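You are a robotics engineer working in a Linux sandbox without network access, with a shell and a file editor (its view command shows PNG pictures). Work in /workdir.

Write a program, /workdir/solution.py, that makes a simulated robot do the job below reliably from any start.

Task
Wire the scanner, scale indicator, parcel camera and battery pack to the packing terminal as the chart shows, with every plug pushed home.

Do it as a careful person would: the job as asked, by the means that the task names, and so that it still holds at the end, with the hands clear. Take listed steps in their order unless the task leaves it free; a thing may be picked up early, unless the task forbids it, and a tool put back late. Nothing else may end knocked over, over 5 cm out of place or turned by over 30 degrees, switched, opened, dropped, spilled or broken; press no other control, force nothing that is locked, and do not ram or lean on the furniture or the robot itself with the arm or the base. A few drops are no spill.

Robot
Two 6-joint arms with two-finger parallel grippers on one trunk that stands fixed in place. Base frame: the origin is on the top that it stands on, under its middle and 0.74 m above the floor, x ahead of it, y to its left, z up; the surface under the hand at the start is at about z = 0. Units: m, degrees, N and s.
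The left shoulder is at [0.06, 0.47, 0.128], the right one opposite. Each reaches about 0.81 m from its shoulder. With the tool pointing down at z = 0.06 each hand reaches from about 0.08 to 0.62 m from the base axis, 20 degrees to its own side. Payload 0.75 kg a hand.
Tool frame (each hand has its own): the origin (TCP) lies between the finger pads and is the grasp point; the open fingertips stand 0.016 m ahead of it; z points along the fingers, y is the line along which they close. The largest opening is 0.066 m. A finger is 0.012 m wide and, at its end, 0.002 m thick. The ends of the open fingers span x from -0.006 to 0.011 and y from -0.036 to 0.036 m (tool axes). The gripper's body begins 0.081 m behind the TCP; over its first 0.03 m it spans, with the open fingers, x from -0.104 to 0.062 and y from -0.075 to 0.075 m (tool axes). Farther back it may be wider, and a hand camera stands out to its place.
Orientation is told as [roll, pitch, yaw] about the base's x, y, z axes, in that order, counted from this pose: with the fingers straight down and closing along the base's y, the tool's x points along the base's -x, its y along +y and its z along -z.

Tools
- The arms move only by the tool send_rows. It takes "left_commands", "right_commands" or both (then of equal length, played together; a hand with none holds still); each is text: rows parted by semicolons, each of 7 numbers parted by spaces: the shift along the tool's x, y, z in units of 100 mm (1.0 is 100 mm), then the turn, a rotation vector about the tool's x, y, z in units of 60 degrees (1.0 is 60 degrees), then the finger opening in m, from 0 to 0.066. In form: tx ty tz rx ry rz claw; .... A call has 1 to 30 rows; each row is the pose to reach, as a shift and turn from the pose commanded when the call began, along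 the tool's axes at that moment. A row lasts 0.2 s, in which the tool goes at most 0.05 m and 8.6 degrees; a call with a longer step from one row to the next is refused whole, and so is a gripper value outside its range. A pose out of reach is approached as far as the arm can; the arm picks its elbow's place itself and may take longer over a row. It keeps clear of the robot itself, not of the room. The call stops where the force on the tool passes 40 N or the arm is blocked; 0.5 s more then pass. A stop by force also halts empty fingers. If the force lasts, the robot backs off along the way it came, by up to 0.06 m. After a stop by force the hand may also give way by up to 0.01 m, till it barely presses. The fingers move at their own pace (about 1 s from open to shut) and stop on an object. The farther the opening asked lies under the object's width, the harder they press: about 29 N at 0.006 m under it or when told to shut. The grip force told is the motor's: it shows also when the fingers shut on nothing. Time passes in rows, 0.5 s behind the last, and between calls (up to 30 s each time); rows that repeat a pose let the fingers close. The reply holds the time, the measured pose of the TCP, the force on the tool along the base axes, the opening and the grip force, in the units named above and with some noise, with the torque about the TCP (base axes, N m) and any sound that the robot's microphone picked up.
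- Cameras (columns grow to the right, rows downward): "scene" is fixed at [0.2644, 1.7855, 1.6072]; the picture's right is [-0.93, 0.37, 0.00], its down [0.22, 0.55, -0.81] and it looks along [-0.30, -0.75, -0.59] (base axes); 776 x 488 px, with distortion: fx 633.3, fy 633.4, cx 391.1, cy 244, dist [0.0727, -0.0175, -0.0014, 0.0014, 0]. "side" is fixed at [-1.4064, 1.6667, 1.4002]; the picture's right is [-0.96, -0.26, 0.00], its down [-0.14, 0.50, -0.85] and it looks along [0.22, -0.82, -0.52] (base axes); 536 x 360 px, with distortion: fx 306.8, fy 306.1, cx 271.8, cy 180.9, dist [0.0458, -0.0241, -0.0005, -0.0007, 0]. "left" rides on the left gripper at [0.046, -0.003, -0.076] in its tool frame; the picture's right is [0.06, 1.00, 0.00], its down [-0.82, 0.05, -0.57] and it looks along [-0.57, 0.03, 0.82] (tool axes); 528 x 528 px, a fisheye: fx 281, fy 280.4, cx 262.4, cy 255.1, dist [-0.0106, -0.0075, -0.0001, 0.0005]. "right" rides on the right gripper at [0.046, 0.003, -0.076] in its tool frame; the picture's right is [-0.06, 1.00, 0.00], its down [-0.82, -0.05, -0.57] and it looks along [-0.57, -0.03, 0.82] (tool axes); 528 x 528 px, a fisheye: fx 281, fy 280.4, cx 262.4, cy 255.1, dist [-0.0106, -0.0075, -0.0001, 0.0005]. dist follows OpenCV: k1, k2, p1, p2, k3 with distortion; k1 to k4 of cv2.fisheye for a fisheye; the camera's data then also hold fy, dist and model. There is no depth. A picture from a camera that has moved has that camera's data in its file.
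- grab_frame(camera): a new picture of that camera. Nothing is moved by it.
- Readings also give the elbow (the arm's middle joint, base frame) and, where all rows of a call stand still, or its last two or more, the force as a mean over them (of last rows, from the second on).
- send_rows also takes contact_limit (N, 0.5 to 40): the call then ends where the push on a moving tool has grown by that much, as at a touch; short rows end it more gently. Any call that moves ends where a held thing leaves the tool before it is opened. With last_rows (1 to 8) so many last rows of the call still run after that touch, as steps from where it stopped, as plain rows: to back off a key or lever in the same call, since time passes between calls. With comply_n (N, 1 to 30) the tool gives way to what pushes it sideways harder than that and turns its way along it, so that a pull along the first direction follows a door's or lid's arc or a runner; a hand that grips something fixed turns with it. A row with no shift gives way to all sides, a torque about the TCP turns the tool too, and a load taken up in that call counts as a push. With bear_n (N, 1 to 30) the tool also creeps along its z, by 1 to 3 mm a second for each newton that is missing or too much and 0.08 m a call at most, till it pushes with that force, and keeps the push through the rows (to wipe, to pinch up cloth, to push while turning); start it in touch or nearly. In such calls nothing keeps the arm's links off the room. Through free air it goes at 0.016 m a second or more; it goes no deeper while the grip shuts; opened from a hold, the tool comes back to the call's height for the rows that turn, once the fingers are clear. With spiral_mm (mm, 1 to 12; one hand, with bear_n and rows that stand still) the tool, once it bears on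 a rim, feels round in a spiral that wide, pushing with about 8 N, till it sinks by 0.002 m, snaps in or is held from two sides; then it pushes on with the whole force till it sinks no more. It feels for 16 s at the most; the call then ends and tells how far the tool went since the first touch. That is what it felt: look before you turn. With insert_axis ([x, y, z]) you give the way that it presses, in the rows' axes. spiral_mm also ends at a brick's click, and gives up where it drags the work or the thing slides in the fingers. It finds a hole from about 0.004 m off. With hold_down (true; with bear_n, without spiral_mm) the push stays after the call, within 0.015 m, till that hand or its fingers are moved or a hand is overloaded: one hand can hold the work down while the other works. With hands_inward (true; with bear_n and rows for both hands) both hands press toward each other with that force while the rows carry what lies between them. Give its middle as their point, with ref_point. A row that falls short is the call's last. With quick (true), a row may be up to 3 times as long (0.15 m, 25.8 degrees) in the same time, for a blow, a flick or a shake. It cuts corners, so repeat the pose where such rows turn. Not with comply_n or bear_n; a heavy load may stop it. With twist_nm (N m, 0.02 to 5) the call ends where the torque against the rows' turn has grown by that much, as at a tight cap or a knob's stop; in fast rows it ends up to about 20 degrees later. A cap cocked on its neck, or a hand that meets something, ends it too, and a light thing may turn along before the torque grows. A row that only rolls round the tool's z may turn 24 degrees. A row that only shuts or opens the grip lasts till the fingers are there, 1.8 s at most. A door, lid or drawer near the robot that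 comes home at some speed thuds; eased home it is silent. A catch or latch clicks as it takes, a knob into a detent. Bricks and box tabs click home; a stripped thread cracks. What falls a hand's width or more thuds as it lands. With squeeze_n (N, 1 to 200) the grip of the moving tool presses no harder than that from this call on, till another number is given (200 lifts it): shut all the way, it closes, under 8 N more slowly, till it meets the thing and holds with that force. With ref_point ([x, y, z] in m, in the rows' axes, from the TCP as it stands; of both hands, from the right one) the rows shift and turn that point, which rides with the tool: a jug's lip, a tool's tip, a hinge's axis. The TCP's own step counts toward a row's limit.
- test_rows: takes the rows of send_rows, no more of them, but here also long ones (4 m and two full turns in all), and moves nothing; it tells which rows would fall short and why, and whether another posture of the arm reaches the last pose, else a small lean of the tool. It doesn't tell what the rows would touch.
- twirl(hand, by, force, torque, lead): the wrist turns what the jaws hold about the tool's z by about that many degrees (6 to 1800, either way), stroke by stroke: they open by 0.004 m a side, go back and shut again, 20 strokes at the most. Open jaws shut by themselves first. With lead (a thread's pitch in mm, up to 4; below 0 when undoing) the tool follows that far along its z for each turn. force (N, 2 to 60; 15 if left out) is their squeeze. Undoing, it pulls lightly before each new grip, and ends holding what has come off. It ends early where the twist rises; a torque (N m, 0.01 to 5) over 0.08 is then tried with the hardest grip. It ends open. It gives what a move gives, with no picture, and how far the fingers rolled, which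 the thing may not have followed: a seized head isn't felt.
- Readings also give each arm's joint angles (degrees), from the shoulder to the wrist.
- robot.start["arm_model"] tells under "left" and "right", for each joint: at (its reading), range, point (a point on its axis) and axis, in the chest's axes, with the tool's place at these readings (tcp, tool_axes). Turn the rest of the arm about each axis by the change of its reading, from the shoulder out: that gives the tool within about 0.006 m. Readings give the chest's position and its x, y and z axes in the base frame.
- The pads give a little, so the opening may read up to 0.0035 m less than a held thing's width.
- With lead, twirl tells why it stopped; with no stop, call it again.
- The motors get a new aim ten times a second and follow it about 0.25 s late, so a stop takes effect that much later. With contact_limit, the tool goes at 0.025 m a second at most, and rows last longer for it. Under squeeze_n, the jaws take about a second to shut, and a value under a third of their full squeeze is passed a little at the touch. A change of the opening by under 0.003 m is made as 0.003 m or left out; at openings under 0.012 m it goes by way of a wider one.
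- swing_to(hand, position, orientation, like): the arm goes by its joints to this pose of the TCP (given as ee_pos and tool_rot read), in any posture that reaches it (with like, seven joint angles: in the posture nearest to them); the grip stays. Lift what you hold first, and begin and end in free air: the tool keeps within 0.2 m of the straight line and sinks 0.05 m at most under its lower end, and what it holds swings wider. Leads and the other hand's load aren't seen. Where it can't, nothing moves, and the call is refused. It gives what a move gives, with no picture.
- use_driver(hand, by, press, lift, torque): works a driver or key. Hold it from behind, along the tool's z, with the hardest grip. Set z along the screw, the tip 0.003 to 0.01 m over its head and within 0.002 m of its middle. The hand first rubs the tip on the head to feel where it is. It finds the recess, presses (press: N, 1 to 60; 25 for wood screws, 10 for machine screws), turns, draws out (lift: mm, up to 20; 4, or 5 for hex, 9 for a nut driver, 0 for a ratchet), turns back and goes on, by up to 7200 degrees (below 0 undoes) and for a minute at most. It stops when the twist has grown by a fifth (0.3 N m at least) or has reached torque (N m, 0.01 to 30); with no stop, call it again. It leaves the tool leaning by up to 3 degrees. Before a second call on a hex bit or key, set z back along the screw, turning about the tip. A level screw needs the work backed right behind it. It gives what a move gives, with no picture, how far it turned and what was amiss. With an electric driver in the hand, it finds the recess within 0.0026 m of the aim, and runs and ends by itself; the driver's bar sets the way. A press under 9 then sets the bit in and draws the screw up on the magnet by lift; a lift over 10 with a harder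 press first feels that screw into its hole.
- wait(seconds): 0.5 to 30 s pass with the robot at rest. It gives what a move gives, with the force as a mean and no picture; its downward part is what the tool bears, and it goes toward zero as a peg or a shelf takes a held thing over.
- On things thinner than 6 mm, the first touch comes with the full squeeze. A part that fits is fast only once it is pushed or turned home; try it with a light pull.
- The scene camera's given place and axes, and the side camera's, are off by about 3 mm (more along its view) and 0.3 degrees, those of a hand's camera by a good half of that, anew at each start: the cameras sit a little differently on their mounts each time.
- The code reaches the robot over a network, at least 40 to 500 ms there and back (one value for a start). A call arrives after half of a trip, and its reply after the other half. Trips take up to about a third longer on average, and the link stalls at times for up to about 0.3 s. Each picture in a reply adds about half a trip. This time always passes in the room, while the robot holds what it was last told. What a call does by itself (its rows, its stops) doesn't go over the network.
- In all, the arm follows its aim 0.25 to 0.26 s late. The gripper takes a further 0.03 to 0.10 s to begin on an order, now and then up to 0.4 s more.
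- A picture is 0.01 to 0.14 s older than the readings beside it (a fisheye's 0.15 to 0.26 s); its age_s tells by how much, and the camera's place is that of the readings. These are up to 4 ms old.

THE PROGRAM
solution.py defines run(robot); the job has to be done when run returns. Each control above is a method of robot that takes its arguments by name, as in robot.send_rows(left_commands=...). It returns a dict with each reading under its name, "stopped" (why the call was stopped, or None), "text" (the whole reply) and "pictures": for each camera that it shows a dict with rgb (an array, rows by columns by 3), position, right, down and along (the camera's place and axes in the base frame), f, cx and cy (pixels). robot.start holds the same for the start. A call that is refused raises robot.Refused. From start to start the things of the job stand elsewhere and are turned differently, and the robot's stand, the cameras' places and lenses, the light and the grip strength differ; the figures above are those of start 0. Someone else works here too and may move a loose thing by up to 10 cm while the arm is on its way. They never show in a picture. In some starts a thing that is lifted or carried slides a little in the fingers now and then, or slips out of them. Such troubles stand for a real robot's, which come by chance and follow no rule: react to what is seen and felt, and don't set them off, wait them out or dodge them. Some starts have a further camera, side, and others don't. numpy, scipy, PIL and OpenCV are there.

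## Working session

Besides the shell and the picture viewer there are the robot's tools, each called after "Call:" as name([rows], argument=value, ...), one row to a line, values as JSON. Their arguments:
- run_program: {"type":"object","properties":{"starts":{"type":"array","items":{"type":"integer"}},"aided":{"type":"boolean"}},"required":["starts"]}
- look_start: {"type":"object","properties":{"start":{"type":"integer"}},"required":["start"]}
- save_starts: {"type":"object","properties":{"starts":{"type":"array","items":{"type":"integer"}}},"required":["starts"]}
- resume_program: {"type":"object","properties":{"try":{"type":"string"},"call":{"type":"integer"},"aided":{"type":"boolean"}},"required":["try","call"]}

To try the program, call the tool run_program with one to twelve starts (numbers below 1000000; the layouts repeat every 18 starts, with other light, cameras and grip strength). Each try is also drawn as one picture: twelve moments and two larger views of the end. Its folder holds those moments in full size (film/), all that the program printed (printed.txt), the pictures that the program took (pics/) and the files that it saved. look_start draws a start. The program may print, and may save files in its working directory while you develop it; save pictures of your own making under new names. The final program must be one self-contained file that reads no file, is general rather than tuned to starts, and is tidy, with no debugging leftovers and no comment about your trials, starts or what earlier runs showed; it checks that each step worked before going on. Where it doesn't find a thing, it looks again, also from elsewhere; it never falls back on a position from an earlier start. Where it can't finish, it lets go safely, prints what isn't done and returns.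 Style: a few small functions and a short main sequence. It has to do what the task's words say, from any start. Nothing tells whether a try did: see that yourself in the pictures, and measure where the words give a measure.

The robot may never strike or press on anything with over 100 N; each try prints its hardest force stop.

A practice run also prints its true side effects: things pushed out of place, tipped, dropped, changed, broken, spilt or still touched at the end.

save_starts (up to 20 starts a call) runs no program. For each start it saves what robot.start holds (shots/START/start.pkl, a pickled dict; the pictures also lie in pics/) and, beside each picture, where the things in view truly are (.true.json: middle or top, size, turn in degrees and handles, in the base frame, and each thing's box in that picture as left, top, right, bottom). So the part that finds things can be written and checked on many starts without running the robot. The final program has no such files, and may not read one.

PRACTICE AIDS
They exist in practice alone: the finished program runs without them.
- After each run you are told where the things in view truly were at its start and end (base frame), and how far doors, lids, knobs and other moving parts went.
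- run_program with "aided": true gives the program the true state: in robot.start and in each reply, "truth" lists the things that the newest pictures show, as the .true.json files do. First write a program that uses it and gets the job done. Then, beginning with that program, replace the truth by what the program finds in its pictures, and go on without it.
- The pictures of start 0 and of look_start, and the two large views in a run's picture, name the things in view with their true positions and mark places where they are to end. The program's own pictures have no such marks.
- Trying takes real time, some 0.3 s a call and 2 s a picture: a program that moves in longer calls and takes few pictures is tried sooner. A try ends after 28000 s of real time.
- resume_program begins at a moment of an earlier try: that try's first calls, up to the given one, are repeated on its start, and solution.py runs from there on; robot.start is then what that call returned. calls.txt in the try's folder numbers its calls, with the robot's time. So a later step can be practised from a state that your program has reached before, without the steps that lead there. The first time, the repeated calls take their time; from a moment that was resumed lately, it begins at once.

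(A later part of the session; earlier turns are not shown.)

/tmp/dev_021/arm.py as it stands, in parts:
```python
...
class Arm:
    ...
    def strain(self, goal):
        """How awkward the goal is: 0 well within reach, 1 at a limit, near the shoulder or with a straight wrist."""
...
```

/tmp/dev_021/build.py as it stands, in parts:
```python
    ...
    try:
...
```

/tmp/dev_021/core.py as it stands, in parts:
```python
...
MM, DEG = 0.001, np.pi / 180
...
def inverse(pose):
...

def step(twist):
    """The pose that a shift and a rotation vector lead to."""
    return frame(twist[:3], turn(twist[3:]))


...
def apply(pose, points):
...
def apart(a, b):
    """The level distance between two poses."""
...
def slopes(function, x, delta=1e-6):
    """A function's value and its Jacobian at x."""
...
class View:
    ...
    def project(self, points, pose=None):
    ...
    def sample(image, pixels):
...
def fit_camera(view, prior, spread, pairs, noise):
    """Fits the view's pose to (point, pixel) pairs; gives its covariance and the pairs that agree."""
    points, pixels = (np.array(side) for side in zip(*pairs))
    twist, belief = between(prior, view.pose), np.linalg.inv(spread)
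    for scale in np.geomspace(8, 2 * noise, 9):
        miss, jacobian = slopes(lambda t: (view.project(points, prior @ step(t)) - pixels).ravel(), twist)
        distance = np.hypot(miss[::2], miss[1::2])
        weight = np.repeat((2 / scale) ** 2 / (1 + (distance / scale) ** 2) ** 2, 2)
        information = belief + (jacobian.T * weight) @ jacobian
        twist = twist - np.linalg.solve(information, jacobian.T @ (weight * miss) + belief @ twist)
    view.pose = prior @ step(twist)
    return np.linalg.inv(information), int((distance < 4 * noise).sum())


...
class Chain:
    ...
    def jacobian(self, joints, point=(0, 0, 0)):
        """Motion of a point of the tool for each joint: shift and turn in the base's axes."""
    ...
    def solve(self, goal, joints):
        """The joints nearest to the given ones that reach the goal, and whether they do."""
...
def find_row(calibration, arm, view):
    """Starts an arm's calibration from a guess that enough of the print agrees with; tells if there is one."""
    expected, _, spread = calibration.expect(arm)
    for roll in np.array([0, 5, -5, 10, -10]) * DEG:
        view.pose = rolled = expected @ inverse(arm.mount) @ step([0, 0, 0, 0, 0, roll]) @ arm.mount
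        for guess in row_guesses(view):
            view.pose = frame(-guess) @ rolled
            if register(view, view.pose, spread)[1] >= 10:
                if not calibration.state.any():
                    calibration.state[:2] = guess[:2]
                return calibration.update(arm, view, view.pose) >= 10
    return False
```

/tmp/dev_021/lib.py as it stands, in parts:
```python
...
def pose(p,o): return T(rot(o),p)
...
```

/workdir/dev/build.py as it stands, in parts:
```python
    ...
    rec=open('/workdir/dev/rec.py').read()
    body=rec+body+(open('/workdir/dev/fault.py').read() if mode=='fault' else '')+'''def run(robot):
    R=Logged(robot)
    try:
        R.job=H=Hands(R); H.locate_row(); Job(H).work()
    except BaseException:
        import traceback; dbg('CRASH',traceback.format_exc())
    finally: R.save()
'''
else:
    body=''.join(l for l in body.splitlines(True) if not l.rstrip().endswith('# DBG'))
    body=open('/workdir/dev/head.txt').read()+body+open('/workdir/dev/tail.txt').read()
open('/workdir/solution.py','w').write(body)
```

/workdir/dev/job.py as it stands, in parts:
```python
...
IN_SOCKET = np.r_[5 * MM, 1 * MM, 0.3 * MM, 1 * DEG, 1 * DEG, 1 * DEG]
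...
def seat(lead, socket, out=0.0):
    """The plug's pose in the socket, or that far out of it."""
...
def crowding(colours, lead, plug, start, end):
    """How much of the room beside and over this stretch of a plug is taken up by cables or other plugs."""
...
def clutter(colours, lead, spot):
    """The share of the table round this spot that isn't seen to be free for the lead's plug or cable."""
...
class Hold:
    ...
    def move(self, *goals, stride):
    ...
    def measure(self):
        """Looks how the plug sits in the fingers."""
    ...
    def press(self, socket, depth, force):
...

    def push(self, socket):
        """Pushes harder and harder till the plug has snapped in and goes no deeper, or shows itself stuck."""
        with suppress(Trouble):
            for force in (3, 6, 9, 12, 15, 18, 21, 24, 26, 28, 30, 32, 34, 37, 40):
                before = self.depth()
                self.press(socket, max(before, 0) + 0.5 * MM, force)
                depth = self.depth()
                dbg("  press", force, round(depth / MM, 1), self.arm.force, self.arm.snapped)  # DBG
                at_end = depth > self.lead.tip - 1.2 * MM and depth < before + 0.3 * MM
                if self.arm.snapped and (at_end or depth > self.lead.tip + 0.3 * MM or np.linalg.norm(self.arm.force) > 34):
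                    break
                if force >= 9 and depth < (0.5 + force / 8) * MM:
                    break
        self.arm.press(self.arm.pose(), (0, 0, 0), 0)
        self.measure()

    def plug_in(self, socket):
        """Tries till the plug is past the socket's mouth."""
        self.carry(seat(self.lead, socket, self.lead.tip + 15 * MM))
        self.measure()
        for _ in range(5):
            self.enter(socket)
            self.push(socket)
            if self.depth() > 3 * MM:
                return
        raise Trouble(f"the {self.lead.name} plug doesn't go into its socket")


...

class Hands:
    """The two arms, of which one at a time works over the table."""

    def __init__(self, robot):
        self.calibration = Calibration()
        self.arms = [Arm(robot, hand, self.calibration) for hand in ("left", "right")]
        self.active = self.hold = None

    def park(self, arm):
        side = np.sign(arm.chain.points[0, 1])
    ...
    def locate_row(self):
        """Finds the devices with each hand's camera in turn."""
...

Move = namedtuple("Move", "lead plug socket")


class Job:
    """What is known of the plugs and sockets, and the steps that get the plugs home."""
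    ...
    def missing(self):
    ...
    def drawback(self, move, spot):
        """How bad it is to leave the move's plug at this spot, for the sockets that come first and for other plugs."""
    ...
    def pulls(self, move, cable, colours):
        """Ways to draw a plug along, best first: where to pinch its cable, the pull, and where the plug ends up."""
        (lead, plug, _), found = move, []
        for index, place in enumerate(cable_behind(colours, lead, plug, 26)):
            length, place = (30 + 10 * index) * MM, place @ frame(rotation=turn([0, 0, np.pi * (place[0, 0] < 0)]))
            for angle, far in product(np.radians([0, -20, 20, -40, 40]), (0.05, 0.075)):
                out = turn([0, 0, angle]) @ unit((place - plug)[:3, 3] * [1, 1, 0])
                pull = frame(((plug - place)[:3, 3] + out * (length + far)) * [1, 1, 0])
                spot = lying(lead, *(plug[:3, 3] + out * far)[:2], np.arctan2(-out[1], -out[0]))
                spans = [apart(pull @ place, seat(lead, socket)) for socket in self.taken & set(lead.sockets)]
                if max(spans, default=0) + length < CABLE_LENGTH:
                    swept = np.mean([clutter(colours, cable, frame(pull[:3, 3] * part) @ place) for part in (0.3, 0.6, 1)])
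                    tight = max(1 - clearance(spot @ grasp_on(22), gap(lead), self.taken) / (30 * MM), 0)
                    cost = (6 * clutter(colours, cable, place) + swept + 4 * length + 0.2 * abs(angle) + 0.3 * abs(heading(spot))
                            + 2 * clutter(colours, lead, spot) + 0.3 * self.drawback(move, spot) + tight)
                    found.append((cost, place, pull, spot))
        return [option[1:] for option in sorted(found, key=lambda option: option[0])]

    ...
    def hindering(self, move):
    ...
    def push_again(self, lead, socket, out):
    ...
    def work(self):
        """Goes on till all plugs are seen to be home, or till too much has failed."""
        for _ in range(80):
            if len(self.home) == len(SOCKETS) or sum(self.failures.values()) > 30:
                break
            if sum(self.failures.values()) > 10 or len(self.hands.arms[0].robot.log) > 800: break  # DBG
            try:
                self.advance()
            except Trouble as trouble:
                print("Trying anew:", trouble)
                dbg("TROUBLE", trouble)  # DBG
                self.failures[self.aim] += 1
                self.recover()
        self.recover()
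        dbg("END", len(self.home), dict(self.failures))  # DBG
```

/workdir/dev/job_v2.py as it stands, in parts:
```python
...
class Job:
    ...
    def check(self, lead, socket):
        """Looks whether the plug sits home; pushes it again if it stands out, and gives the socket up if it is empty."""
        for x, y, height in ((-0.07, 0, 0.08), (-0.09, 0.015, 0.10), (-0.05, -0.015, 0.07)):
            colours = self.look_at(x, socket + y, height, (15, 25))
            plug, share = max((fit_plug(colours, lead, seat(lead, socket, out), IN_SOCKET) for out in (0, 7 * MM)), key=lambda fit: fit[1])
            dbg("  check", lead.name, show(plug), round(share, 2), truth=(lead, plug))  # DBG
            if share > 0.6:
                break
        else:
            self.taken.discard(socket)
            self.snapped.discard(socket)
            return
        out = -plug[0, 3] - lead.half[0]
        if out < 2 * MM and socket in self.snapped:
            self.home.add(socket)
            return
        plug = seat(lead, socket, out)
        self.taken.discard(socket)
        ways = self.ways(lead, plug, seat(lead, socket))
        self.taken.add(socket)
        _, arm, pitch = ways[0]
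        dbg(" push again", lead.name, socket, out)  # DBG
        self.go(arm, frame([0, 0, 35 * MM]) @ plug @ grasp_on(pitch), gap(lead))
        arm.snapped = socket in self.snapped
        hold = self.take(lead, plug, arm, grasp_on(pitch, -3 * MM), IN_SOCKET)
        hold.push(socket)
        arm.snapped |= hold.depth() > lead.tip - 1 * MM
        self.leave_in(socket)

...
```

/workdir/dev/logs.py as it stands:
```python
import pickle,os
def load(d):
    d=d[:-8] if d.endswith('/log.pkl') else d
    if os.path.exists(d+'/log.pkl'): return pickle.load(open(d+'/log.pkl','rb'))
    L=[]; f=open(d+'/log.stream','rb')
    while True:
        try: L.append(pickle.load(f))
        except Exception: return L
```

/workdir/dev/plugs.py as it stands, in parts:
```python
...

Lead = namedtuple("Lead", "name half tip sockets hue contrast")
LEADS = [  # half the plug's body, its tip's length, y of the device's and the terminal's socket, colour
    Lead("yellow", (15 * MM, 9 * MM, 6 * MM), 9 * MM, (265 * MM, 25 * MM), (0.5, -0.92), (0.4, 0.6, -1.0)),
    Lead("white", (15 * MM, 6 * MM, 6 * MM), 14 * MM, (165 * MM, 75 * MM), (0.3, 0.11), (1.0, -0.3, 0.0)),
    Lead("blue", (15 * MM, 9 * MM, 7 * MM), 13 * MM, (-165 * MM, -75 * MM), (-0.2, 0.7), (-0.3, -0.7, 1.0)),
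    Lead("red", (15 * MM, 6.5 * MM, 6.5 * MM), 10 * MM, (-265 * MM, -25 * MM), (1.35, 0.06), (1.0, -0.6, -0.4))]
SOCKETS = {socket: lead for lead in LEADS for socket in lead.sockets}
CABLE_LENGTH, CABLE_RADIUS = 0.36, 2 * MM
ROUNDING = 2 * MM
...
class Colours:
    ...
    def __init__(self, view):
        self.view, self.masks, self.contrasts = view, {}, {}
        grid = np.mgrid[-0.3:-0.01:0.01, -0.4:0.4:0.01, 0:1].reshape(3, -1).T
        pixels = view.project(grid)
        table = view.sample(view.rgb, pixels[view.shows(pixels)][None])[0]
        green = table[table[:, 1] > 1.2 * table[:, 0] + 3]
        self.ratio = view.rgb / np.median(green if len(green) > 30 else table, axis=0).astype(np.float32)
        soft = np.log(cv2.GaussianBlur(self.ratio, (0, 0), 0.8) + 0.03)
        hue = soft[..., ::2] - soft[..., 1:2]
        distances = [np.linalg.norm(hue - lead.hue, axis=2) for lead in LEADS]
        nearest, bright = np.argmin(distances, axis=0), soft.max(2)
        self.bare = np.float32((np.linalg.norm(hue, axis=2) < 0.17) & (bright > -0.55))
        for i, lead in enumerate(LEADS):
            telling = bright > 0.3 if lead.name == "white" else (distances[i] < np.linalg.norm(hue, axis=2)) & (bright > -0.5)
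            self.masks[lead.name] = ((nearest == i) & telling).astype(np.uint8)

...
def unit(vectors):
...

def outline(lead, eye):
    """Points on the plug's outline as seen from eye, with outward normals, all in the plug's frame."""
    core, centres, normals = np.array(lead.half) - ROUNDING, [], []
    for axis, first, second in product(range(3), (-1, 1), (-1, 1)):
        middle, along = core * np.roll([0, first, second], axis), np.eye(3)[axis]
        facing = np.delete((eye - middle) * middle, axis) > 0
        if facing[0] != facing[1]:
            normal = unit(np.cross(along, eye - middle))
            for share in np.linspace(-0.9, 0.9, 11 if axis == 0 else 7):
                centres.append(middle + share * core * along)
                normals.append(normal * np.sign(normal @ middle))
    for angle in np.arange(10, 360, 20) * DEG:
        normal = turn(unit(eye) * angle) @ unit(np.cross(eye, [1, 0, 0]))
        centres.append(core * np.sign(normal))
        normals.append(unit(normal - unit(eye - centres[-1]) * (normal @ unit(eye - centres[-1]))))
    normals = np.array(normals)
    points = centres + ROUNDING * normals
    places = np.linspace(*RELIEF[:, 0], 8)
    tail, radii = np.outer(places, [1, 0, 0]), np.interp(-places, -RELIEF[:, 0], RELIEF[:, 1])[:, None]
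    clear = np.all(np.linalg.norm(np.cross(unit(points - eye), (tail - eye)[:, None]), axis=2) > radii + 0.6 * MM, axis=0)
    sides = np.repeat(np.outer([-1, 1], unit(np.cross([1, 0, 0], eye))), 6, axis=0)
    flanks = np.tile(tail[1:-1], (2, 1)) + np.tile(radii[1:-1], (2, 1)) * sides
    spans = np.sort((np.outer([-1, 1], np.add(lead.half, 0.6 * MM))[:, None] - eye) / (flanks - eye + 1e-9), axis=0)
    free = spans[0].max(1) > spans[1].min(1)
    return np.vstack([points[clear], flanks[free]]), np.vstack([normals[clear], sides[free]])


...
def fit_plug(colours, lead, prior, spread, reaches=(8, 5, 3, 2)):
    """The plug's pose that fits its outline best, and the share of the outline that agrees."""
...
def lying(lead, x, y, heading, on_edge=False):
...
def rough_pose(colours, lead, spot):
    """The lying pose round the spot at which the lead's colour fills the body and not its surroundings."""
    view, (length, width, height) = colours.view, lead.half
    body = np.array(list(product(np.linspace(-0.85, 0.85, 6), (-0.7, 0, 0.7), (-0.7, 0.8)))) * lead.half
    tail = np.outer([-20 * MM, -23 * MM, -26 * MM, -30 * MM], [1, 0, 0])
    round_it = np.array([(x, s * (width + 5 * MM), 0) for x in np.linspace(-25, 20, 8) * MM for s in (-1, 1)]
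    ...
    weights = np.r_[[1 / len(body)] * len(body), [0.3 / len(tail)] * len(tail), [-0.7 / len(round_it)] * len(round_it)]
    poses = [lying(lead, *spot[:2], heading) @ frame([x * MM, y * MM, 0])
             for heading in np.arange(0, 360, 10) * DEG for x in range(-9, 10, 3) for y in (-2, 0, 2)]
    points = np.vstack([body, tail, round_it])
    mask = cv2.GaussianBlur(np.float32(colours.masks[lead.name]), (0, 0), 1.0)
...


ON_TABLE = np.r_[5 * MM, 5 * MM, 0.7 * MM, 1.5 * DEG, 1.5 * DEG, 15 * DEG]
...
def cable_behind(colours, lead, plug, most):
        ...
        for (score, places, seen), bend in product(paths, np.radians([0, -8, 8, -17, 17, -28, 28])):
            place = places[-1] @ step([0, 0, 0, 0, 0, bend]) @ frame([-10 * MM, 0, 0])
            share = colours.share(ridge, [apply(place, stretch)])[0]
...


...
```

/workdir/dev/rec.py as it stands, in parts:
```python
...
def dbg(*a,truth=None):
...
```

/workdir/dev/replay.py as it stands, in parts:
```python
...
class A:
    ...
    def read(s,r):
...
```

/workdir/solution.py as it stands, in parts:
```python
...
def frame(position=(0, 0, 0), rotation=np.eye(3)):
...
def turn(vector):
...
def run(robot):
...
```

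```bash
cd /workdir && cp dev/job.py dev/job_v3.py && python - <<'E'
s=open('dev/job.py').read()
a=s.index("    def push(self, socket):"); b=s.index("    def plug_in(self, socket):")
new='''    def lean(self, socket):
        """Pushes harder and harder; tells whether the plug has snapped in and goes no deeper."""
        tip = self.lead.tip
        for force in (3, 6, 9, 12, 15, 18, 21, 24, 26, 28, 30, 32, 34, 37, 40):
            before = self.depth()
            self.press(socket, max(before, 0) + 0.5 * MM, force)
            depth = self.depth()
            dbg("  press", force, round(depth / MM, 1), self.arm.force, self.arm.snapped)  # DBG
            if self.arm.snapped and force >= 12 and (tip - 1.2 * MM < depth < before + 0.3 * MM or depth > tip + 0.3 * MM):
                return True
            if (self.arm.snapped and np.linalg.norm(self.arm.force) > 34) or (force >= 9 and depth < (0.5 + force / 8) * MM):
                break
        return False

    def push(self, socket):
        """Pushes the plug home, easing off and beginning anew where it sticks in the socket."""
        for _ in range(3):
            home = False
            with suppress(Trouble):
                home = self.lean(socket)
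            self.arm.press(self.arm.pose(), (0, 0, 0), 0)
            self.measure()
            if home or not 3 * MM < self.depth() < self.lead.tip - 0.4 * MM:
                break

'''
s=s[:a]+new+s[b:]
open('dev/job.py','w').write(s)
E
grep -n "on_edge\|CABLE_LENGTH\|CABLE_RADIUS" dev/*.py | grep -v "_v[0-9]\|old" | cut -c1-160
```

```text
dev/job.py:290:        grasp = above(grasp_on(pitch), -CABLE_RADIUS)
dev/job.py:441:                if max(spans, default=0) + length < CABLE_LENGTH:
dev/job.py:452:        cable = lead._replace(half=(0, CABLE_RADIUS, CABLE_RADIUS))
dev/plugs.py:13:CABLE_LENGTH, CABLE_RADIUS = 0.36, 2 * MM
dev/plugs.py:118:def lying(lead, x, y, heading, on_edge=False):
dev/plugs.py:119:    return frame([x, y, lead.half[1 if on_edge else 2]], turn([0, 0, heading]) @ turn([on_edge * np.pi / 2, 0, 0]))
dev/plugs.py:169:    tail = frame([*plug[:2, 3], CABLE_RADIUS], turn([0, 0, heading(plug)]))
dev/ttug.py:17:    cable=lead._replace(half=(0,CABLE_RADIUS,CABLE_RADIUS)); t=time.time()
```

```bash
cd /workdir && grep -H TROUBLE runs/01[6-9]*/dbg.txt runs/02[0-3]*/dbg.txt | cut -c6-140; cat runs/023_start43/printed.txt | head
```

```text
016_start1/dbg.txt:109 TROUBLE the white plug isnt where it was 
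016_start2/dbg.txt:181 TROUBLE the red plug isnt where it was 
016_start4/dbg.txt:129 TROUBLE the red plug isnt where it was 
016_start4/dbg.txt:159 TROUBLE the yellow plug isnt where it was 
016_start4/dbg.txt:188 TROUBLE the blue plug isnt where it was 
016_start4/dbg.txt:280 TROUBLE the yellow plug doesnt go into its socket 
016_start5/dbg.txt:102 TROUBLE the white plug isnt where it was 
016_start5/dbg.txt:182 TROUBLE the red plug isnt where it was 
016_start7/dbg.txt:55 TROUBLE the blue plug isnt where it was 
016_start7/dbg.txt:133 TROUBLE the yellow plug isnt where it was 
016_start7/dbg.txt:186 TROUBLE the red plug isnt where it was 
018_start12/dbg.txt:237 TROUBLE the blue plug is out of reach 
018_start12/dbg.txt:242 TROUBLE the blue plug is out of reach 
018_start12/dbg.txt:247 TROUBLE the blue plug is out of reach 
018_start12/dbg.txt:252 TROUBLE the blue plug is out of reach 
018_start12/dbg.txt:257 TROUBLE the blue plug is out of reach 
018_start12/dbg.txt:262 TROUBLE the blue plug is out of reach 
018_start12/dbg.txt:267 TROUBLE the blue plug is out of reach 
018_start12/dbg.txt:272 TROUBLE the blue plug is out of reach 
018_start12/dbg.txt:277 TROUBLE the blue plug is out of reach 
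018_start13/dbg.txt:162 TROUBLE the red lead is caught 
018_start15/dbg.txt:243 TROUBLE the blue plug isnt held well 
018_start16/dbg.txt:183 TROUBLE the yellow plug isnt held well 
018_start27/dbg.txt:121 TROUBLE the yellow lead is caught 
019_start13/dbg.txt:90 TROUBLE a cable lies too near the red plug 
019_start15/dbg.txt:55 TROUBLE a cable lies too near the red plug 
019_start15/dbg.txt:217 TROUBLE a cable lies too near the red plug 
019_start15/dbg.txt:370 TROUBLE the white cable cant be got at 
019_start15/dbg.txt:1426 TROUBLE the yellow lead is caught 
019_start15/dbg.txt:1473 TROUBLE a cable lies too near the red plug 
019_start16/dbg.txt:94 TROUBLE a cable lies too near the red plug 
019_start16/dbg.txt:325 TROUBLE the blue plug isnt where it was 
019_start16/dbg.txt:420 TROUBLE the blue plug isnt where it was 
019_start16/dbg.txt:473 TROUBLE the left hand cant get there 
020_start15/dbg.txt:322 TROUBLE the right arm stopped: stopped in row 2 (right hand): the force on the tool passed its limit at 40 N (t
021_start43/dbg.txt:84 TROUBLE the fingers dont get down on the red plug 
021_start50/dbg.txt:60 TROUBLE a cable lies too near the red plug 
021_start53/dbg.txt:86 TROUBLE a cable lies too near the blue plug 
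022_start43/dbg.txt:84 TROUBLE something keeps the hand from the red plug 
022_start43/dbg.txt:120 TROUBLE the fingers missed the red cable 
022_start43/dbg.txt:140 TROUBLE something keeps the hand from the red plug 
022_start61/dbg.txt:86 TROUBLE something keeps the hand from the red plug 
022_start79/dbg.txt:85 TROUBLE something keeps the hand from the red plug 
022_start79/dbg.txt:121 TROUBLE the fingers missed the red cable 
023_start59/dbg.txt:79 TROUBLE the red cable cant be got at 
023_start77/dbg.txt:81 TROUBLE the red cable cant be got at 
023_start95/dbg.txt:79 TROUBLE the red cable cant be got at 
```

View /workdir/start0/pics/000_scene.png

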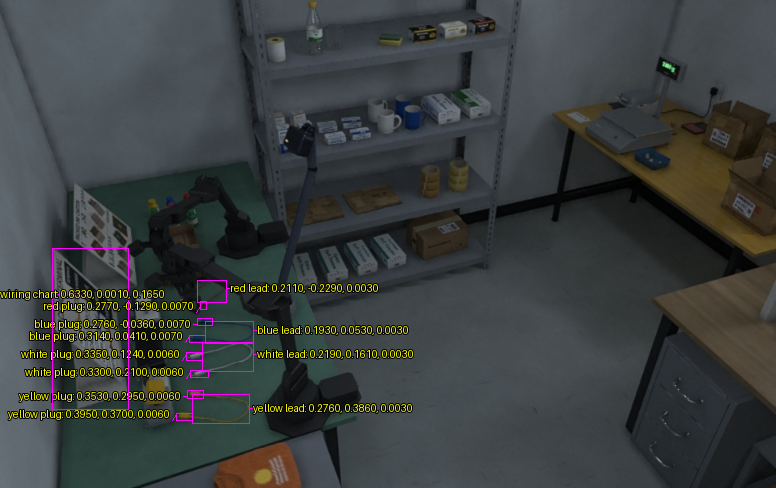

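```bash
cd /workdir && cat dev/pic.py | head -20; head -12 runs/023_start43/calls.txt; ls runs/023_start43/pics | head; ls shots | head -30
```

```text
"""pic.py run cols scale call... : hand pictures of these calls (the next picture at or after each)"""
import sys,pickle,cv2,numpy as np
from logs import load
L=load(f'/workdir/runs/{sys.argv[1]}'); cols,sc=int(sys.argv[2]),float(sys.argv[3]); ims=[]
for c in map(int,sys.argv[4:]):
    while L[c][0]!='grab_frame': c+=1
    im=list(L[c][2]['pictures'].values())[0]['rgb'][::-1,::-1,::-1][90:]
    im=cv2.resize((255*(im/255.)**.75).astype(np.uint8),None,fx=sc,fy=sc,interpolation=cv2.INTER_AREA)
    cv2.putText(im,str(c),(5,20),0,0.6,(0,255,255),2); ims.append(im)
while len(ims)%cols: ims.append(ims[0]*0)
cv2.imwrite('/workdir/view/a.png',np.vstack([np.hstack(ims[i:i+cols]) for i in range(0,len(ims),cols)]))
1 1.4 s swing_to
2 3.7 s swing_to
3 5.4 s swing_to
4 6.4 s send_rows
5 6.4 s grab_frame
6 9.2 s swing_to
7 10.9 s swing_to
8 11.8 s send_rows
9 11.9 s grab_frame
10 14.1 s swing_to
11 15.7 s swing_to
12 16.9 s send_rows
000_left.json
000_left.png
000_right.json
000_right.png
000_scene.json
000_scene.png
000_side.json
000_side.png
006_left.json
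006_left.png
0
1
10
11
12
13
14
15
16
17
2
3
4
5
6
7
8
9
```

```bash
cd /workdir && python - <<'E'
import cv2,numpy as np,glob
ims=[]
for r in ['021_start36','021_start37','021_start39','021_start42','021_start44','021_start46']:
    f=sorted(glob.glob(f'runs/{r}/pics/*_left.png'))[1]
    im=cv2.imread(f)[::-1,::-1]
    im=cv2.resize(im[20:260,120:480],None,fx=1.45,fy=1.45,interpolation=cv2.INTER_CUBIC)
    ims.append((255*(im/255.)**.75).astype(np.uint8))
cv2.imwrite('view/a.png',np.vstack([np.hstack(ims[i:i+3]) for i in (0,3)]))
E
```

```text
(no output)
```

View /workdir/view/a.png

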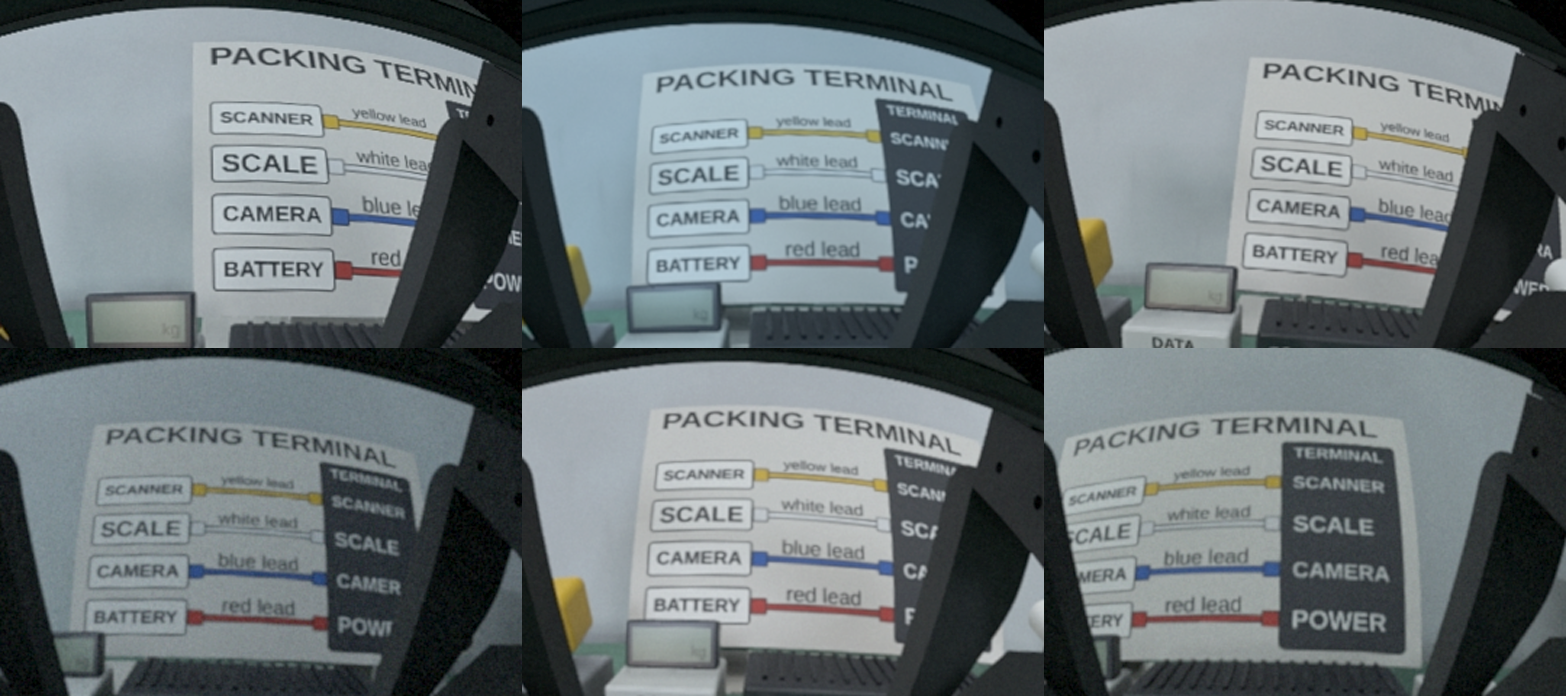

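```bash
cd /workdir && python - <<'E'
s=open('dev/plugs.py').read()
s=s.replace('''Lead = namedtuple("Lead", "name half tip sockets hue contrast")
LEADS = [  # half the plug's body, its tip's length, y of the device's and the terminal's socket, colour
    Lead("yellow", (15 * MM, 9 * MM, 6 * MM), 9 * MM, (265 * MM, 25 * MM), (0.5, -0.92), (0.4, 0.6, -1.0)),
    Lead("white", (15 * MM, 6 * MM, 6 * MM), 14 * MM, (165 * MM, 75 * MM), (0.3, 0.11), (1.0, -0.3, 0.0)),
    Lead("blue", (15 * MM, 9 * MM, 7 * MM), 13 * MM, (-165 * MM, -75 * MM), (-0.2, 0.7), (-0.3, -0.7, 1.0)),
    Lead("red", (15 * MM, 6.5 * MM, 6.5 * MM), 10 * MM, (-265 * MM, -25 * MM), (1.35, 0.06), (1.0, -0.6, -0.4))]
''','''Lead = namedtuple("Lead", "name device sockets half tip hue contrast")
LEADS = [  # the chart: colour, device, y of its socket and the terminal's; half the plug's body, its tip's length, its look
    Lead("yellow", "scanner", (265 * MM, 25 * MM), (15 * MM, 9 * MM, 6 * MM), 9 * MM, (0.5, -0.92), (0.4, 0.6, -1.0)),
    Lead("white", "scale", (165 * MM, 75 * MM), (15 * MM, 6 * MM, 6 * MM), 14 * MM, (0.3, 0.11), (1.0, -0.3, 0.0)),
    Lead("blue", "camera", (-165 * MM, -75 * MM), (15 * MM, 9 * MM, 7 * MM), 13 * MM, (-0.2, 0.7), (-0.3, -0.7, 1.0)),
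    Lead("red", "battery", (-265 * MM, -25 * MM), (15 * MM, 6.5 * MM, 6.5 * MM), 10 * MM, (1.35, 0.06), (1.0, -0.6, -0.4))]
''')
s=s.replace('''def lying(lead, x, y, heading, on_edge=False):
    return frame([x, y, lead.half[1 if on_edge else 2]], turn([0, 0, heading]) @ turn([on_edge * np.pi / 2, 0, 0]))
''','''def lying(lead, x, y, angle):
    return frame([x, y, lead.half[2]], turn([0, 0, angle]))
''')
s=s.replace('''    poses = [lying(lead, *spot[:2], heading) @ frame([x * MM, y * MM, 0])
             for heading in np.arange''','''    poses = [lying(lead, *spot[:2], angle) @ frame([x * MM, y * MM, 0])
             for angle in np.arange''')
open('dev/plugs.py','w').write(s)

s=open('dev/job.py').read()
s=s.replace('''            except Trouble as trouble:
                print("Trying anew:", trouble)''','''            except SETBACKS as trouble:
                print("Trying anew:", trouble)''')
s=s.replace('''        dbg("END", len(self.home), dict(self.failures))  # DBG
''','''        dbg("END", len(self.home), dict(self.failures))  # DBG

    def report(self):
        for socket, lead in SOCKETS.items():
            place = lead.device if socket == lead.sockets[0] else "terminal"
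            if socket not in self.home:
                state = "isn't seen to be home in" if socket in self.taken else "isn't plugged into"
                print(f"Not done: the {lead.name} lead {state} the {place}.")
        if len(self.home) == len(SOCKETS):
            print("All four leads are wired, with every plug home.")
''')
s=s.replace('''Move = namedtuple("Move", "lead plug socket")
''','''Move = namedtuple("Move", "lead plug socket")
SETBACKS = (Trouble, ValueError, cv2.error)  # the last two come of a picture that shows nothing to fit
''')
open('dev/job.py','w').write(s)
open('dev/head.txt','w').write('''"""Wires the scanner, the scale indicator, the parcel camera and the battery pack to the packing terminal.

The row of devices is found by its print in the hand cameras, and every further picture of that print tells
where the soft arms truly are. Poses are 4 x 4 matrices in the row's frame: its origin is the foot of the
middle of the terminal's front, x points into that front, y to the left and z up. A plug's x points to its tip.
Each plug is found by its colour and outline, measured again in the fingers, lined up with its socket and
pushed till it snaps in. At the end every socket is looked at, and a plug that stands out is pushed again.
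"""
''')
open('dev/tail.txt','w').write('''def run(robot):
    job = Job(Hands(robot))
    try:
        job.hands.locate_row()
        job.work()
    except SETBACKS as trouble:
        print("Giving up:", trouble)
    job.report()
''')
E
python dev/build.py final && python -c "import solution" && (python -m pyflakes solution.py || true) && wc solution.py && awk 'length>125' solution.py | wc -l && awk '{print length}' solution.py | sort -n | tail -3; grep -n "DBG\|dbg\|show(" solution.py; head -30 solution.py
```

```text
 1348  8630 67448 solution.py
15
134
136
139
"""Wires the scanner, the scale indicator, the parcel camera and the battery pack to the packing terminal.

The row of devices is found by its print in the hand cameras, and every further picture of that print tells
where the soft arms truly are. Poses are 4 x 4 matrices in the row's frame: its origin is the foot of the
middle of the terminal's front, x points into that front, y to the left and z up. A plug's x points to its tip.
Each plug is found by its colour and outline, measured again in the fingers, lined up with its socket and
pushed till it snaps in. At the end every socket is looked at, and a plug that stands out is pushed again.
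"""
from collections import Counter, namedtuple
from contextlib import suppress
from functools import lru_cache
from itertools import permutations, product

import cv2
import numpy as np
from scipy.spatial.transform import Rotation

MM, DEG = 0.001, np.pi / 180
DOWN = np.diag([-1.0, 1.0, -1.0])
SOCKET_Z = 32 * MM
LABELS = [  # text, y, z, letter height (mm), +1 for light print and -1 for dark
    ("DATA", 264.3, 48.7, 8.65, -1), ("SCANNER", 264.8, 12.7, 8.47, -1),
    ("DATA", 164.6, 48.7, 8.65, -1), ("SCALE", 164.9, 12.75, 8.47, -1),
    ("SCALE", 75.0, 48.8, 8.25, 1), ("SCANNER", 25.0, 48.8, 5.61, 1),
    ("POWER", -25.1, 48.85, 7.43, 1), ("CAMERA", -74.8, 48.9, 6.42, 1),
    ("PACKING TERMINAL", -0.2, 12.75, 8.48, 1),
    ("DATA", -165.0, 48.75, 8.65, -1), ("CAMERA", -164.8, 12.8, 8.47, -1),
    ("OUTPUT", -264.7, 48.8, 6.84, 1), ("BATTERY", -265.0, 12.85, 8.7, 1)]
MOUTHS = [  # y, width, height (mm), round, rimmed
    (265, 13.2, 5.5, 0, 0), (165, 4.6, 4.6, 1, 0), (75, 5.4, 5.4, 1, 1), (25, 14.0, 6.5, 0, 1),
python3.13: No module named pyflakes
```

```bash
cd /workdir && python - <<'E'
import ast,collections
src=open('solution.py').read(); t=ast.parse(src)
loads=collections.Counter(n.id for n in ast.walk(t) if isinstance(n,ast.Name) and isinstance(n.ctx,ast.Load))
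attrs=collections.Counter(n.attr for n in ast.walk(t) if isinstance(n,ast.Attribute) and isinstance(n.ctx,ast.Load))
for n in ast.walk(t):
    if isinstance(n,ast.FunctionDef):
        if not loads[n.name] and not attrs[n.name] and n.name not in('run','__init__'): print('unused def',n.name)
        st={x.id for x in ast.walk(n) if isinstance(x,ast.Name) and isinstance(x.ctx,ast.Store)}|{a.arg for a in n.args.args}
        ld={x.id for x in ast.walk(n) if isinstance(x,ast.Name) and isinstance(x.ctx,ast.Load)}
        if st-ld-{'_','self'}: print(n.name,st-ld-{'_','self'})
        if n.end_lineno-n.lineno>21: print('long',n.name,n.end_lineno-n.lineno)
    if isinstance(n,ast.Attribute) and isinstance(n.ctx,ast.Store) and not attrs[n.attr]: print('attr',n.attr)
for n in t.body:
    if isinstance(n,ast.Assign):
        for x in ast.walk(n.targets[0]):
            if isinstance(x,ast.Name) and not loads[x.id]: print('const',x.id)
E
awk 'length>120 {print FILENAME":"FNR": "$0}' dev/core.py dev/plugs.py dev/arm.py dev/job.py | grep -v "# DBG"
```

```text
long outline 24
long pick 23
dev/plugs.py:7: LEADS = [  # the chart: colour, device, y of its socket and the terminal's; half the plug's body, its tip's length, its look
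dev/plugs.py:11:     Lead("red", "battery", (-265 * MM, -25 * MM), (15 * MM, 6.5 * MM, 6.5 * MM), 10 * MM, (1.35, 0.06), (1.0, -0.6, -0.4))]
dev/plugs.py:34:             telling = bright > 0.3 if lead.name == "white" else (distances[i] < np.linalg.norm(hue, axis=2)) & (bright > -0.5)
dev/plugs.py:78:     clear = np.all(np.linalg.norm(np.cross(unit(points - eye), (tail - eye)[:, None]), axis=2) > radii + 0.6 * MM, axis=0)
dev/plugs.py:112:             miss, jacobian = slopes(lambda t: ((view.project(apply(prior @ step(t), points)) - pixels) * outward).sum(1), twist)
dev/plugs.py:114:             twist = twist - np.linalg.solve(belief + (jacobian.T * weight) @ jacobian, jacobian.T @ (weight * miss) + belief @ twist)
dev/plugs.py:132:     width = view.sample(cv2.distanceTransform(colours.masks[lead.name], cv2.DIST_L2, 5), pixels) * distance / view.focal[0]
dev/plugs.py:161:         both_ways = [fit_plug(colours, lead, rough @ frame(rotation=turn([0, 0, angle])), ON_TABLE) for angle in (0, np.pi)]
dev/plugs.py:170:     paths = [(0.0, [tail @ step([0, 0, 0, 0, 0, angle]) @ frame([-20 * MM, 0, 0])], []) for angle in np.radians([0, -12, 12, 180])]
dev/plugs.py:184:     twists = np.array([(0, y, 0, 0, 0, angle) for y in np.arange(-20, 21) * MM for angle in np.arange(-24, 25, 3) * DEG])
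dev/arm.py:89:         return sag * DEG + self.bias, (np.array([0.2, 0.25, 0.38, 0.1, 0.08, 0.15]) + abs(levers) * [0, 0.75, 0, 0, 0, 0]) * DEG
dev/job.py:49:     housings = [(x, y, z) for x, z in ((-97, -89), (-62, -108), (-122, -118), (50, -72), (60, -86)) for y in (-22, 0, 22)]
dev/job.py:75:     sides = product(np.linspace(start, end, 16), np.outer((-1, 1), np.array([4, 6, 8, 10]) * MM + width).ravel(), (0, 3 * MM))
dev/job.py:159:             if self.arm.snapped and force >= 12 and (tip - 1.2 * MM < depth < before + 0.3 * MM or depth > tip + 0.3 * MM):
dev/job.py:161:             if (self.arm.snapped and np.linalg.norm(self.arm.force) > 34) or (force >= 9 and depth < (0.5 + force / 8) * MM):
dev/job.py:225:             for x, y, pitch in ((0.29, 0.16, 30), (0.31, 0.06, 30), (0.33, 0.26, 25), (0.35, 0.16, 30), (0.25, 0.1, 35)):
dev/job.py:259:                 found.append((strain + abs(pitch - 22) / 40 + max(1 - room / (8 * MM), 0) + 0.1 * (arm is not self.active), arm, pitch))
dev/job.py:338:             self.loose[lead] = [plug for plug in self.loose[lead] if colours.share(colours.bare, [apply(plug, body)])[0] < 0.7]
dev/job.py:367:                 if share > least and lead in self.missing() and all(apart(pose, other) > 25 * MM for other in self.loose[lead]):
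dev/job.py:393:         if crowding(colours, lead, plug, along, lead.half[0] + lead.tip) > 0.04 and arm.strain(drawn_back @ inverse(hold.pose)) < 1.2:
dev/job.py:411:             return 0.5 * self.drawback(move, spot) + 2 * clutter(colours, lead, spot) + abs(spot[:2, 3] - (-0.085, y)) @ (3, 12)
dev/job.py:413:         for spot in sorted((lying(lead, x, y + dy, 0) for x in np.arange(-0.16, -0.06, 0.015) for dy in (0, -0.01, 0.01)), key=cost):
dev/job.py:443:                     swept = np.mean([clutter(colours, cable, frame(pull[:3, 3] * part) @ place) for part in (0.3, 0.6, 1)])
dev/job.py:445:                     cost = (6 * clutter(colours, cable, place) + swept + 4 * length + 0.2 * abs(angle) + 0.3 * abs(heading(spot))
dev/job.py:481:             return self.failures[move.socket] // 5, -abs(move.socket), len(self.hindering(move)), abs(move.socket - self.aim)
dev/job.py:542:         """Looks whether the plug sits home; pushes it again if it stands out, and gives the socket up if it is empty."""
dev/job.py:546:             plug, share = max((fit_plug(colours, lead, seat(lead, socket, out), IN_SOCKET) for out in (0, 7 * MM)), key=lambda fit: fit[1])
dev/job.py:550:                 return self.home.add(socket) if out < 2 * MM and socket in self.snapped else self.push_again(lead, socket, out)
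```

```bash
cd /workdir && cp dev/plugs.py dev/plugs_v3.py && python - <<'E'
def edit(f,pairs):
    s=open(f).read()
    for a,b in pairs:
        assert s.count(a)==1,(f,a,s.count(a))
        s=s.replace(a,b)
    open(f,'w').write(s)
edit('dev/plugs.py',[
('''LEADS = [  # the chart: colour, device, y of its socket and the terminal's; half the plug's body, its tip's length, its look
    Lead("yellow", "scanner", (265 * MM, 25 * MM), (15 * MM, 9 * MM, 6 * MM), 9 * MM, (0.5, -0.92), (0.4, 0.6, -1.0)),
    Lead("white", "scale", (165 * MM, 75 * MM), (15 * MM, 6 * MM, 6 * MM), 14 * MM, (0.3, 0.11), (1.0, -0.3, 0.0)),
    Lead("blue", "camera", (-165 * MM, -75 * MM), (15 * MM, 9 * MM, 7 * MM), 13 * MM, (-0.2, 0.7), (-0.3, -0.7, 1.0)),
    Lead("red", "battery", (-265 * MM, -25 * MM), (15 * MM, 6.5 * MM, 6.5 * MM), 10 * MM, (1.35, 0.06), (1.0, -0.6, -0.4))]
''','''LEADS = [  # as the chart has them: y of the device's and the terminal's socket, half the plug's body, its tip's length
    Lead("yellow", "scanner", (0.265, 0.025), (0.015, 0.009, 0.006), 0.009, (0.5, -0.92), (0.4, 0.6, -1.0)),
    Lead("white", "scale indicator", (0.165, 0.075), (0.015, 0.006, 0.006), 0.014, (0.3, 0.11), (1.0, -0.3, 0.0)),
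    Lead("blue", "parcel camera", (-0.165, -0.075), (0.015, 0.009, 0.007), 0.013, (-0.2, 0.7), (-0.3, -0.7, 1.0)),
    Lead("red", "battery pack", (-0.265, -0.025), (0.015, 0.0065, 0.0065), 0.010, (1.35, 0.06), (1.0, -0.6, -0.4))]
'''),
('''        self.bare = np.float32((np.linalg.norm(hue, axis=2) < 0.17) & (bright > -0.55))
''','''        tint = np.linalg.norm(hue, axis=2)
        self.bare = np.float32((tint < 0.17) & (bright > -0.55))
'''),
('(distances[i] < np.linalg.norm(hue, axis=2)) & (bright > -0.5)','(distances[i] < tint) & (bright > -0.5)'),
('''def outline(lead, eye):
    """Points on the plug's outline as seen from eye, with outward normals, all in the plug's frame."""
''','''def body_outline(lead, eye):
    """Points on the outline of the plug's rounded body as seen from eye, with outward normals."""
'''),
('''    normals = np.array(normals)
    points = centres + ROUNDING * normals
    places = np.linspace''','''    return centres + ROUNDING * np.array(normals), np.array(normals)


def outline(lead, eye):
    """The outline of the body and the strain relief, where neither hides the other, in the plug's frame."""
    points, normals = body_outline(lead, eye)
    places = np.linspace'''),
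('''    clear = np.all(np.linalg.norm(np.cross(unit(points - eye), (tail - eye)[:, None]), axis=2) > radii + 0.6 * MM, axis=0)
''','''    past_tail = np.linalg.norm(np.cross(unit(points - eye), (tail - eye)[:, None]), axis=2)
    clear = np.all(past_tail > radii + 0.6 * MM, axis=0)
'''),
('''            miss, jacobian = slopes(lambda t: ((view.project(apply(prior @ step(t), points)) - pixels) * outward).sum(1), twist)
''','''            miss, jacobian = slopes(
                lambda t: ((view.project(apply(prior @ step(t), points)) - pixels) * outward).sum(1), twist)
'''),
('''            twist = twist - np.linalg.solve(belief + (jacobian.T * weight) @ jacobian, jacobian.T @ (weight * miss) + belief @ twist)
''','''            information = belief + (jacobian.T * weight) @ jacobian
            twist = twist - np.linalg.solve(information, jacobian.T @ (weight * miss) + belief @ twist)
'''),
('''    width = view.sample(cv2.distanceTransform(colours.masks[lead.name], cv2.DIST_L2, 5), pixels) * distance / view.focal[0]
''','''    inside = cv2.distanceTransform(colours.masks[lead.name], cv2.DIST_L2, 5)
    width = view.sample(inside, pixels) * distance / view.focal[0]
'''),
('''        both_ways = [fit_plug(colours, lead, rough @ frame(rotation=turn([0, 0, angle])), ON_TABLE) for angle in (0, np.pi)]
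''','''        both_ways = [fit_plug(colours, lead, rough @ swivel(angle), ON_TABLE) for angle in (0, np.pi)]
'''),
('''[tail @ step([0, 0, 0, 0, 0, angle]) @ frame([-20 * MM, 0, 0])]''','''[tail @ swivel(angle) @ frame([-20 * MM, 0, 0])]'''),
('''places[-1] @ step([0, 0, 0, 0, 0, bend]) @''','''places[-1] @ swivel(bend) @'''),
('''    twists = np.array([(0, y, 0, 0, 0, angle) for y in np.arange(-20, 21) * MM for angle in np.arange(-24, 25, 3) * DEG])
''','''    twists = np.array([(0, y * MM, 0, 0, 0, angle * DEG) for y in range(-20, 21) for angle in range(-24, 25, 3)])
'''),
])
edit('dev/core.py',[
('''def step(twist):''','''def swivel(angle):
    return frame(rotation=turn([0, 0, angle]))


def step(twist):'''),
('''@ step([0, 0, 0, 0, 0, roll]) @''','''@ swivel(roll) @'''),
])
edit('dev/arm.py',[
('''        return sag * DEG + self.bias, (np.array([0.2, 0.25, 0.38, 0.1, 0.08, 0.15]) + abs(levers) * [0, 0.75, 0, 0, 0, 0]) * DEG
''','''        friction = np.array([0.2, 0.25, 0.38, 0.1, 0.08, 0.15]) + abs(levers) * [0, 0.75, 0, 0, 0, 0]
        return sag * DEG + self.bias, friction * DEG
''')])
edit('dev/job.py',[
('''    housings = [(x, y, z) for x, z in ((-97, -89), (-62, -108), (-122, -118), (50, -72), (60, -86)) for y in (-22, 0, 22)]
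''','''    housings = [(x, y, z) for x, z in ((-97, -89), (-62, -108), (-122, -118), (50, -72), (60, -86))
                for y in (-22, 0, 22)]
'''),
('''    sides = product(np.linspace(start, end, 16), np.outer((-1, 1), np.array([4, 6, 8, 10]) * MM + width).ravel(), (0, 3 * MM))
''','''    beside = np.outer((-1, 1), np.array([4, 6, 8, 10]) * MM + width).ravel()
    sides = product(np.linspace(start, end, 16), beside, (0, 3 * MM))
'''),
('''            if self.arm.snapped and force >= 12 and (tip - 1.2 * MM < depth < before + 0.3 * MM or depth > tip + 0.3 * MM):
                return True
            if (self.arm.snapped and np.linalg.norm(self.arm.force) > 34) or (force >= 9 and depth < (0.5 + force / 8) * MM):
                break
''','''            at_end = tip - 1.2 * MM < depth < before + 0.3 * MM or depth > tip + 0.3 * MM
            if self.arm.snapped and at_end and force >= 12:
                return True
            on_rim = force >= 9 and depth < (0.5 + force / 8) * MM
            if on_rim or (self.arm.snapped and np.linalg.norm(self.arm.force) > 34):
                break
'''),
('''            for x, y, pitch in ((0.29, 0.16, 30), (0.31, 0.06, 30), (0.33, 0.26, 25), (0.35, 0.16, 30), (0.25, 0.1, 35)):
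''','''            for x, y, pitch in LOOKOUTS:
'''),
('''class Hands:
''','''LOOKOUTS = ((0.29, 0.16, 30), (0.31, 0.06, 30), (0.33, 0.26, 25), (0.35, 0.16, 30), (0.25, 0.1, 35))  # x, y, pitch


class Hands:
'''),
('''                found.append((strain + abs(pitch - 22) / 40 + max(1 - room / (8 * MM), 0) + 0.1 * (arm is not self.active), arm, pitch))
''','''                cost = strain + abs(pitch - 22) / 40 + max(1 - room / (8 * MM), 0) + 0.1 * (arm is not self.active)
                found.append((cost, arm, pitch))
'''),
('''            self.loose[lead] = [plug for plug in self.loose[lead] if colours.share(colours.bare, [apply(plug, body)])[0] < 0.7]
''','''            self.loose[lead] = [plug for plug in self.loose[lead]
                                if colours.share(colours.bare, [apply(plug, body)])[0] < 0.7]
'''),
('''                if share > least and lead in self.missing() and all(apart(pose, other) > 25 * MM for other in self.loose[lead]):
''','''                new = all(apart(pose, other) > 25 * MM for other in self.loose[lead])
                if share > least and new and lead in self.missing():
'''),
('''        if crowding(colours, lead, plug, along, lead.half[0] + lead.tip) > 0.04 and arm.strain(drawn_back @ inverse(hold.pose)) < 1.2:
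''','''        crossed = crowding(colours, lead, plug, along, lead.half[0] + lead.tip) > 0.04
        if crossed and arm.strain(drawn_back @ inverse(hold.pose)) < 1.2:
'''),
('''            return 0.5 * self.drawback(move, spot) + 2 * clutter(colours, lead, spot) + abs(spot[:2, 3] - (-0.085, y)) @ (3, 12)

        for spot in sorted((lying(lead, x, y + dy, 0) for x in np.arange(-0.16, -0.06, 0.015) for dy in (0, -0.01, 0.01)), key=cost):
''','''            off = abs(spot[:2, 3] - (-0.085, y)) @ (3, 12)
            return 0.5 * self.drawback(move, spot) + 2 * clutter(colours, lead, spot) + off

        spots = [lying(lead, x, y + dy, 0) for x in np.arange(-0.16, -0.06, 0.015) for dy in (0, -0.01, 0.01)]
        for spot in sorted(spots, key=cost):
'''),
('''place @ frame(rotation=turn([0, 0, np.pi * (place[0, 0] < 0)]))''','''place @ swivel(np.pi * (place[0, 0] < 0))'''),
('''                    swept = np.mean([clutter(colours, cable, frame(pull[:3, 3] * part) @ place) for part in (0.3, 0.6, 1)])
''','''                    swept = [clutter(colours, cable, frame(pull[:3, 3] * part) @ place) for part in (0.3, 0.6, 1)]
'''),
('''                    cost = (6 * clutter(colours, cable, place) + swept + 4 * length + 0.2 * abs(angle) + 0.3 * abs(heading(spot))
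                            + 2 * clutter(colours, lead, spot) + 0.3 * self.drawback(move, spot) + tight)
''','''                    cost = (6 * clutter(colours, cable, place) + np.mean(swept) + 2 * clutter(colours, lead, spot)
                            + 4 * length + 0.2 * abs(angle) + 0.3 * abs(heading(spot))
                            + 0.3 * self.drawback(move, spot) + tight)
'''),
('''            return self.failures[move.socket] // 5, -abs(move.socket), len(self.hindering(move)), abs(move.socket - self.aim)
''','''            socket = move.socket
            return self.failures[socket] // 5, -abs(socket), len(self.hindering(move)), abs(socket - self.aim)
'''),
('''"""Looks whether the plug sits home; pushes it again if it stands out, and gives the socket up if it is empty."""''',
 '''"""Looks whether the plug sits home; pushes it again if it stands out, and notes it if the socket is empty."""'''),
('''            plug, share = max((fit_plug(colours, lead, seat(lead, socket, out), IN_SOCKET) for out in (0, 7 * MM)), key=lambda fit: fit[1])
''','''            fits = [fit_plug(colours, lead, seat(lead, socket, out), IN_SOCKET) for out in (0, 7 * MM)]
            plug, share = max(fits, key=lambda fit: fit[1])
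'''),
('''                return self.home.add(socket) if out < 2 * MM and socket in self.snapped else self.push_again(lead, socket, out)
''','''                if out < 2 * MM and socket in self.snapped:
                    return self.home.add(socket)
                return self.push_again(lead, socket, out)
'''),
])
E
python dev/build.py final && awk 'length>120 {print FNR": "$0}' solution.py; python -c "import solution" && python dev/build.py dev && python -c "import solution"
```

```text
(no output)
```

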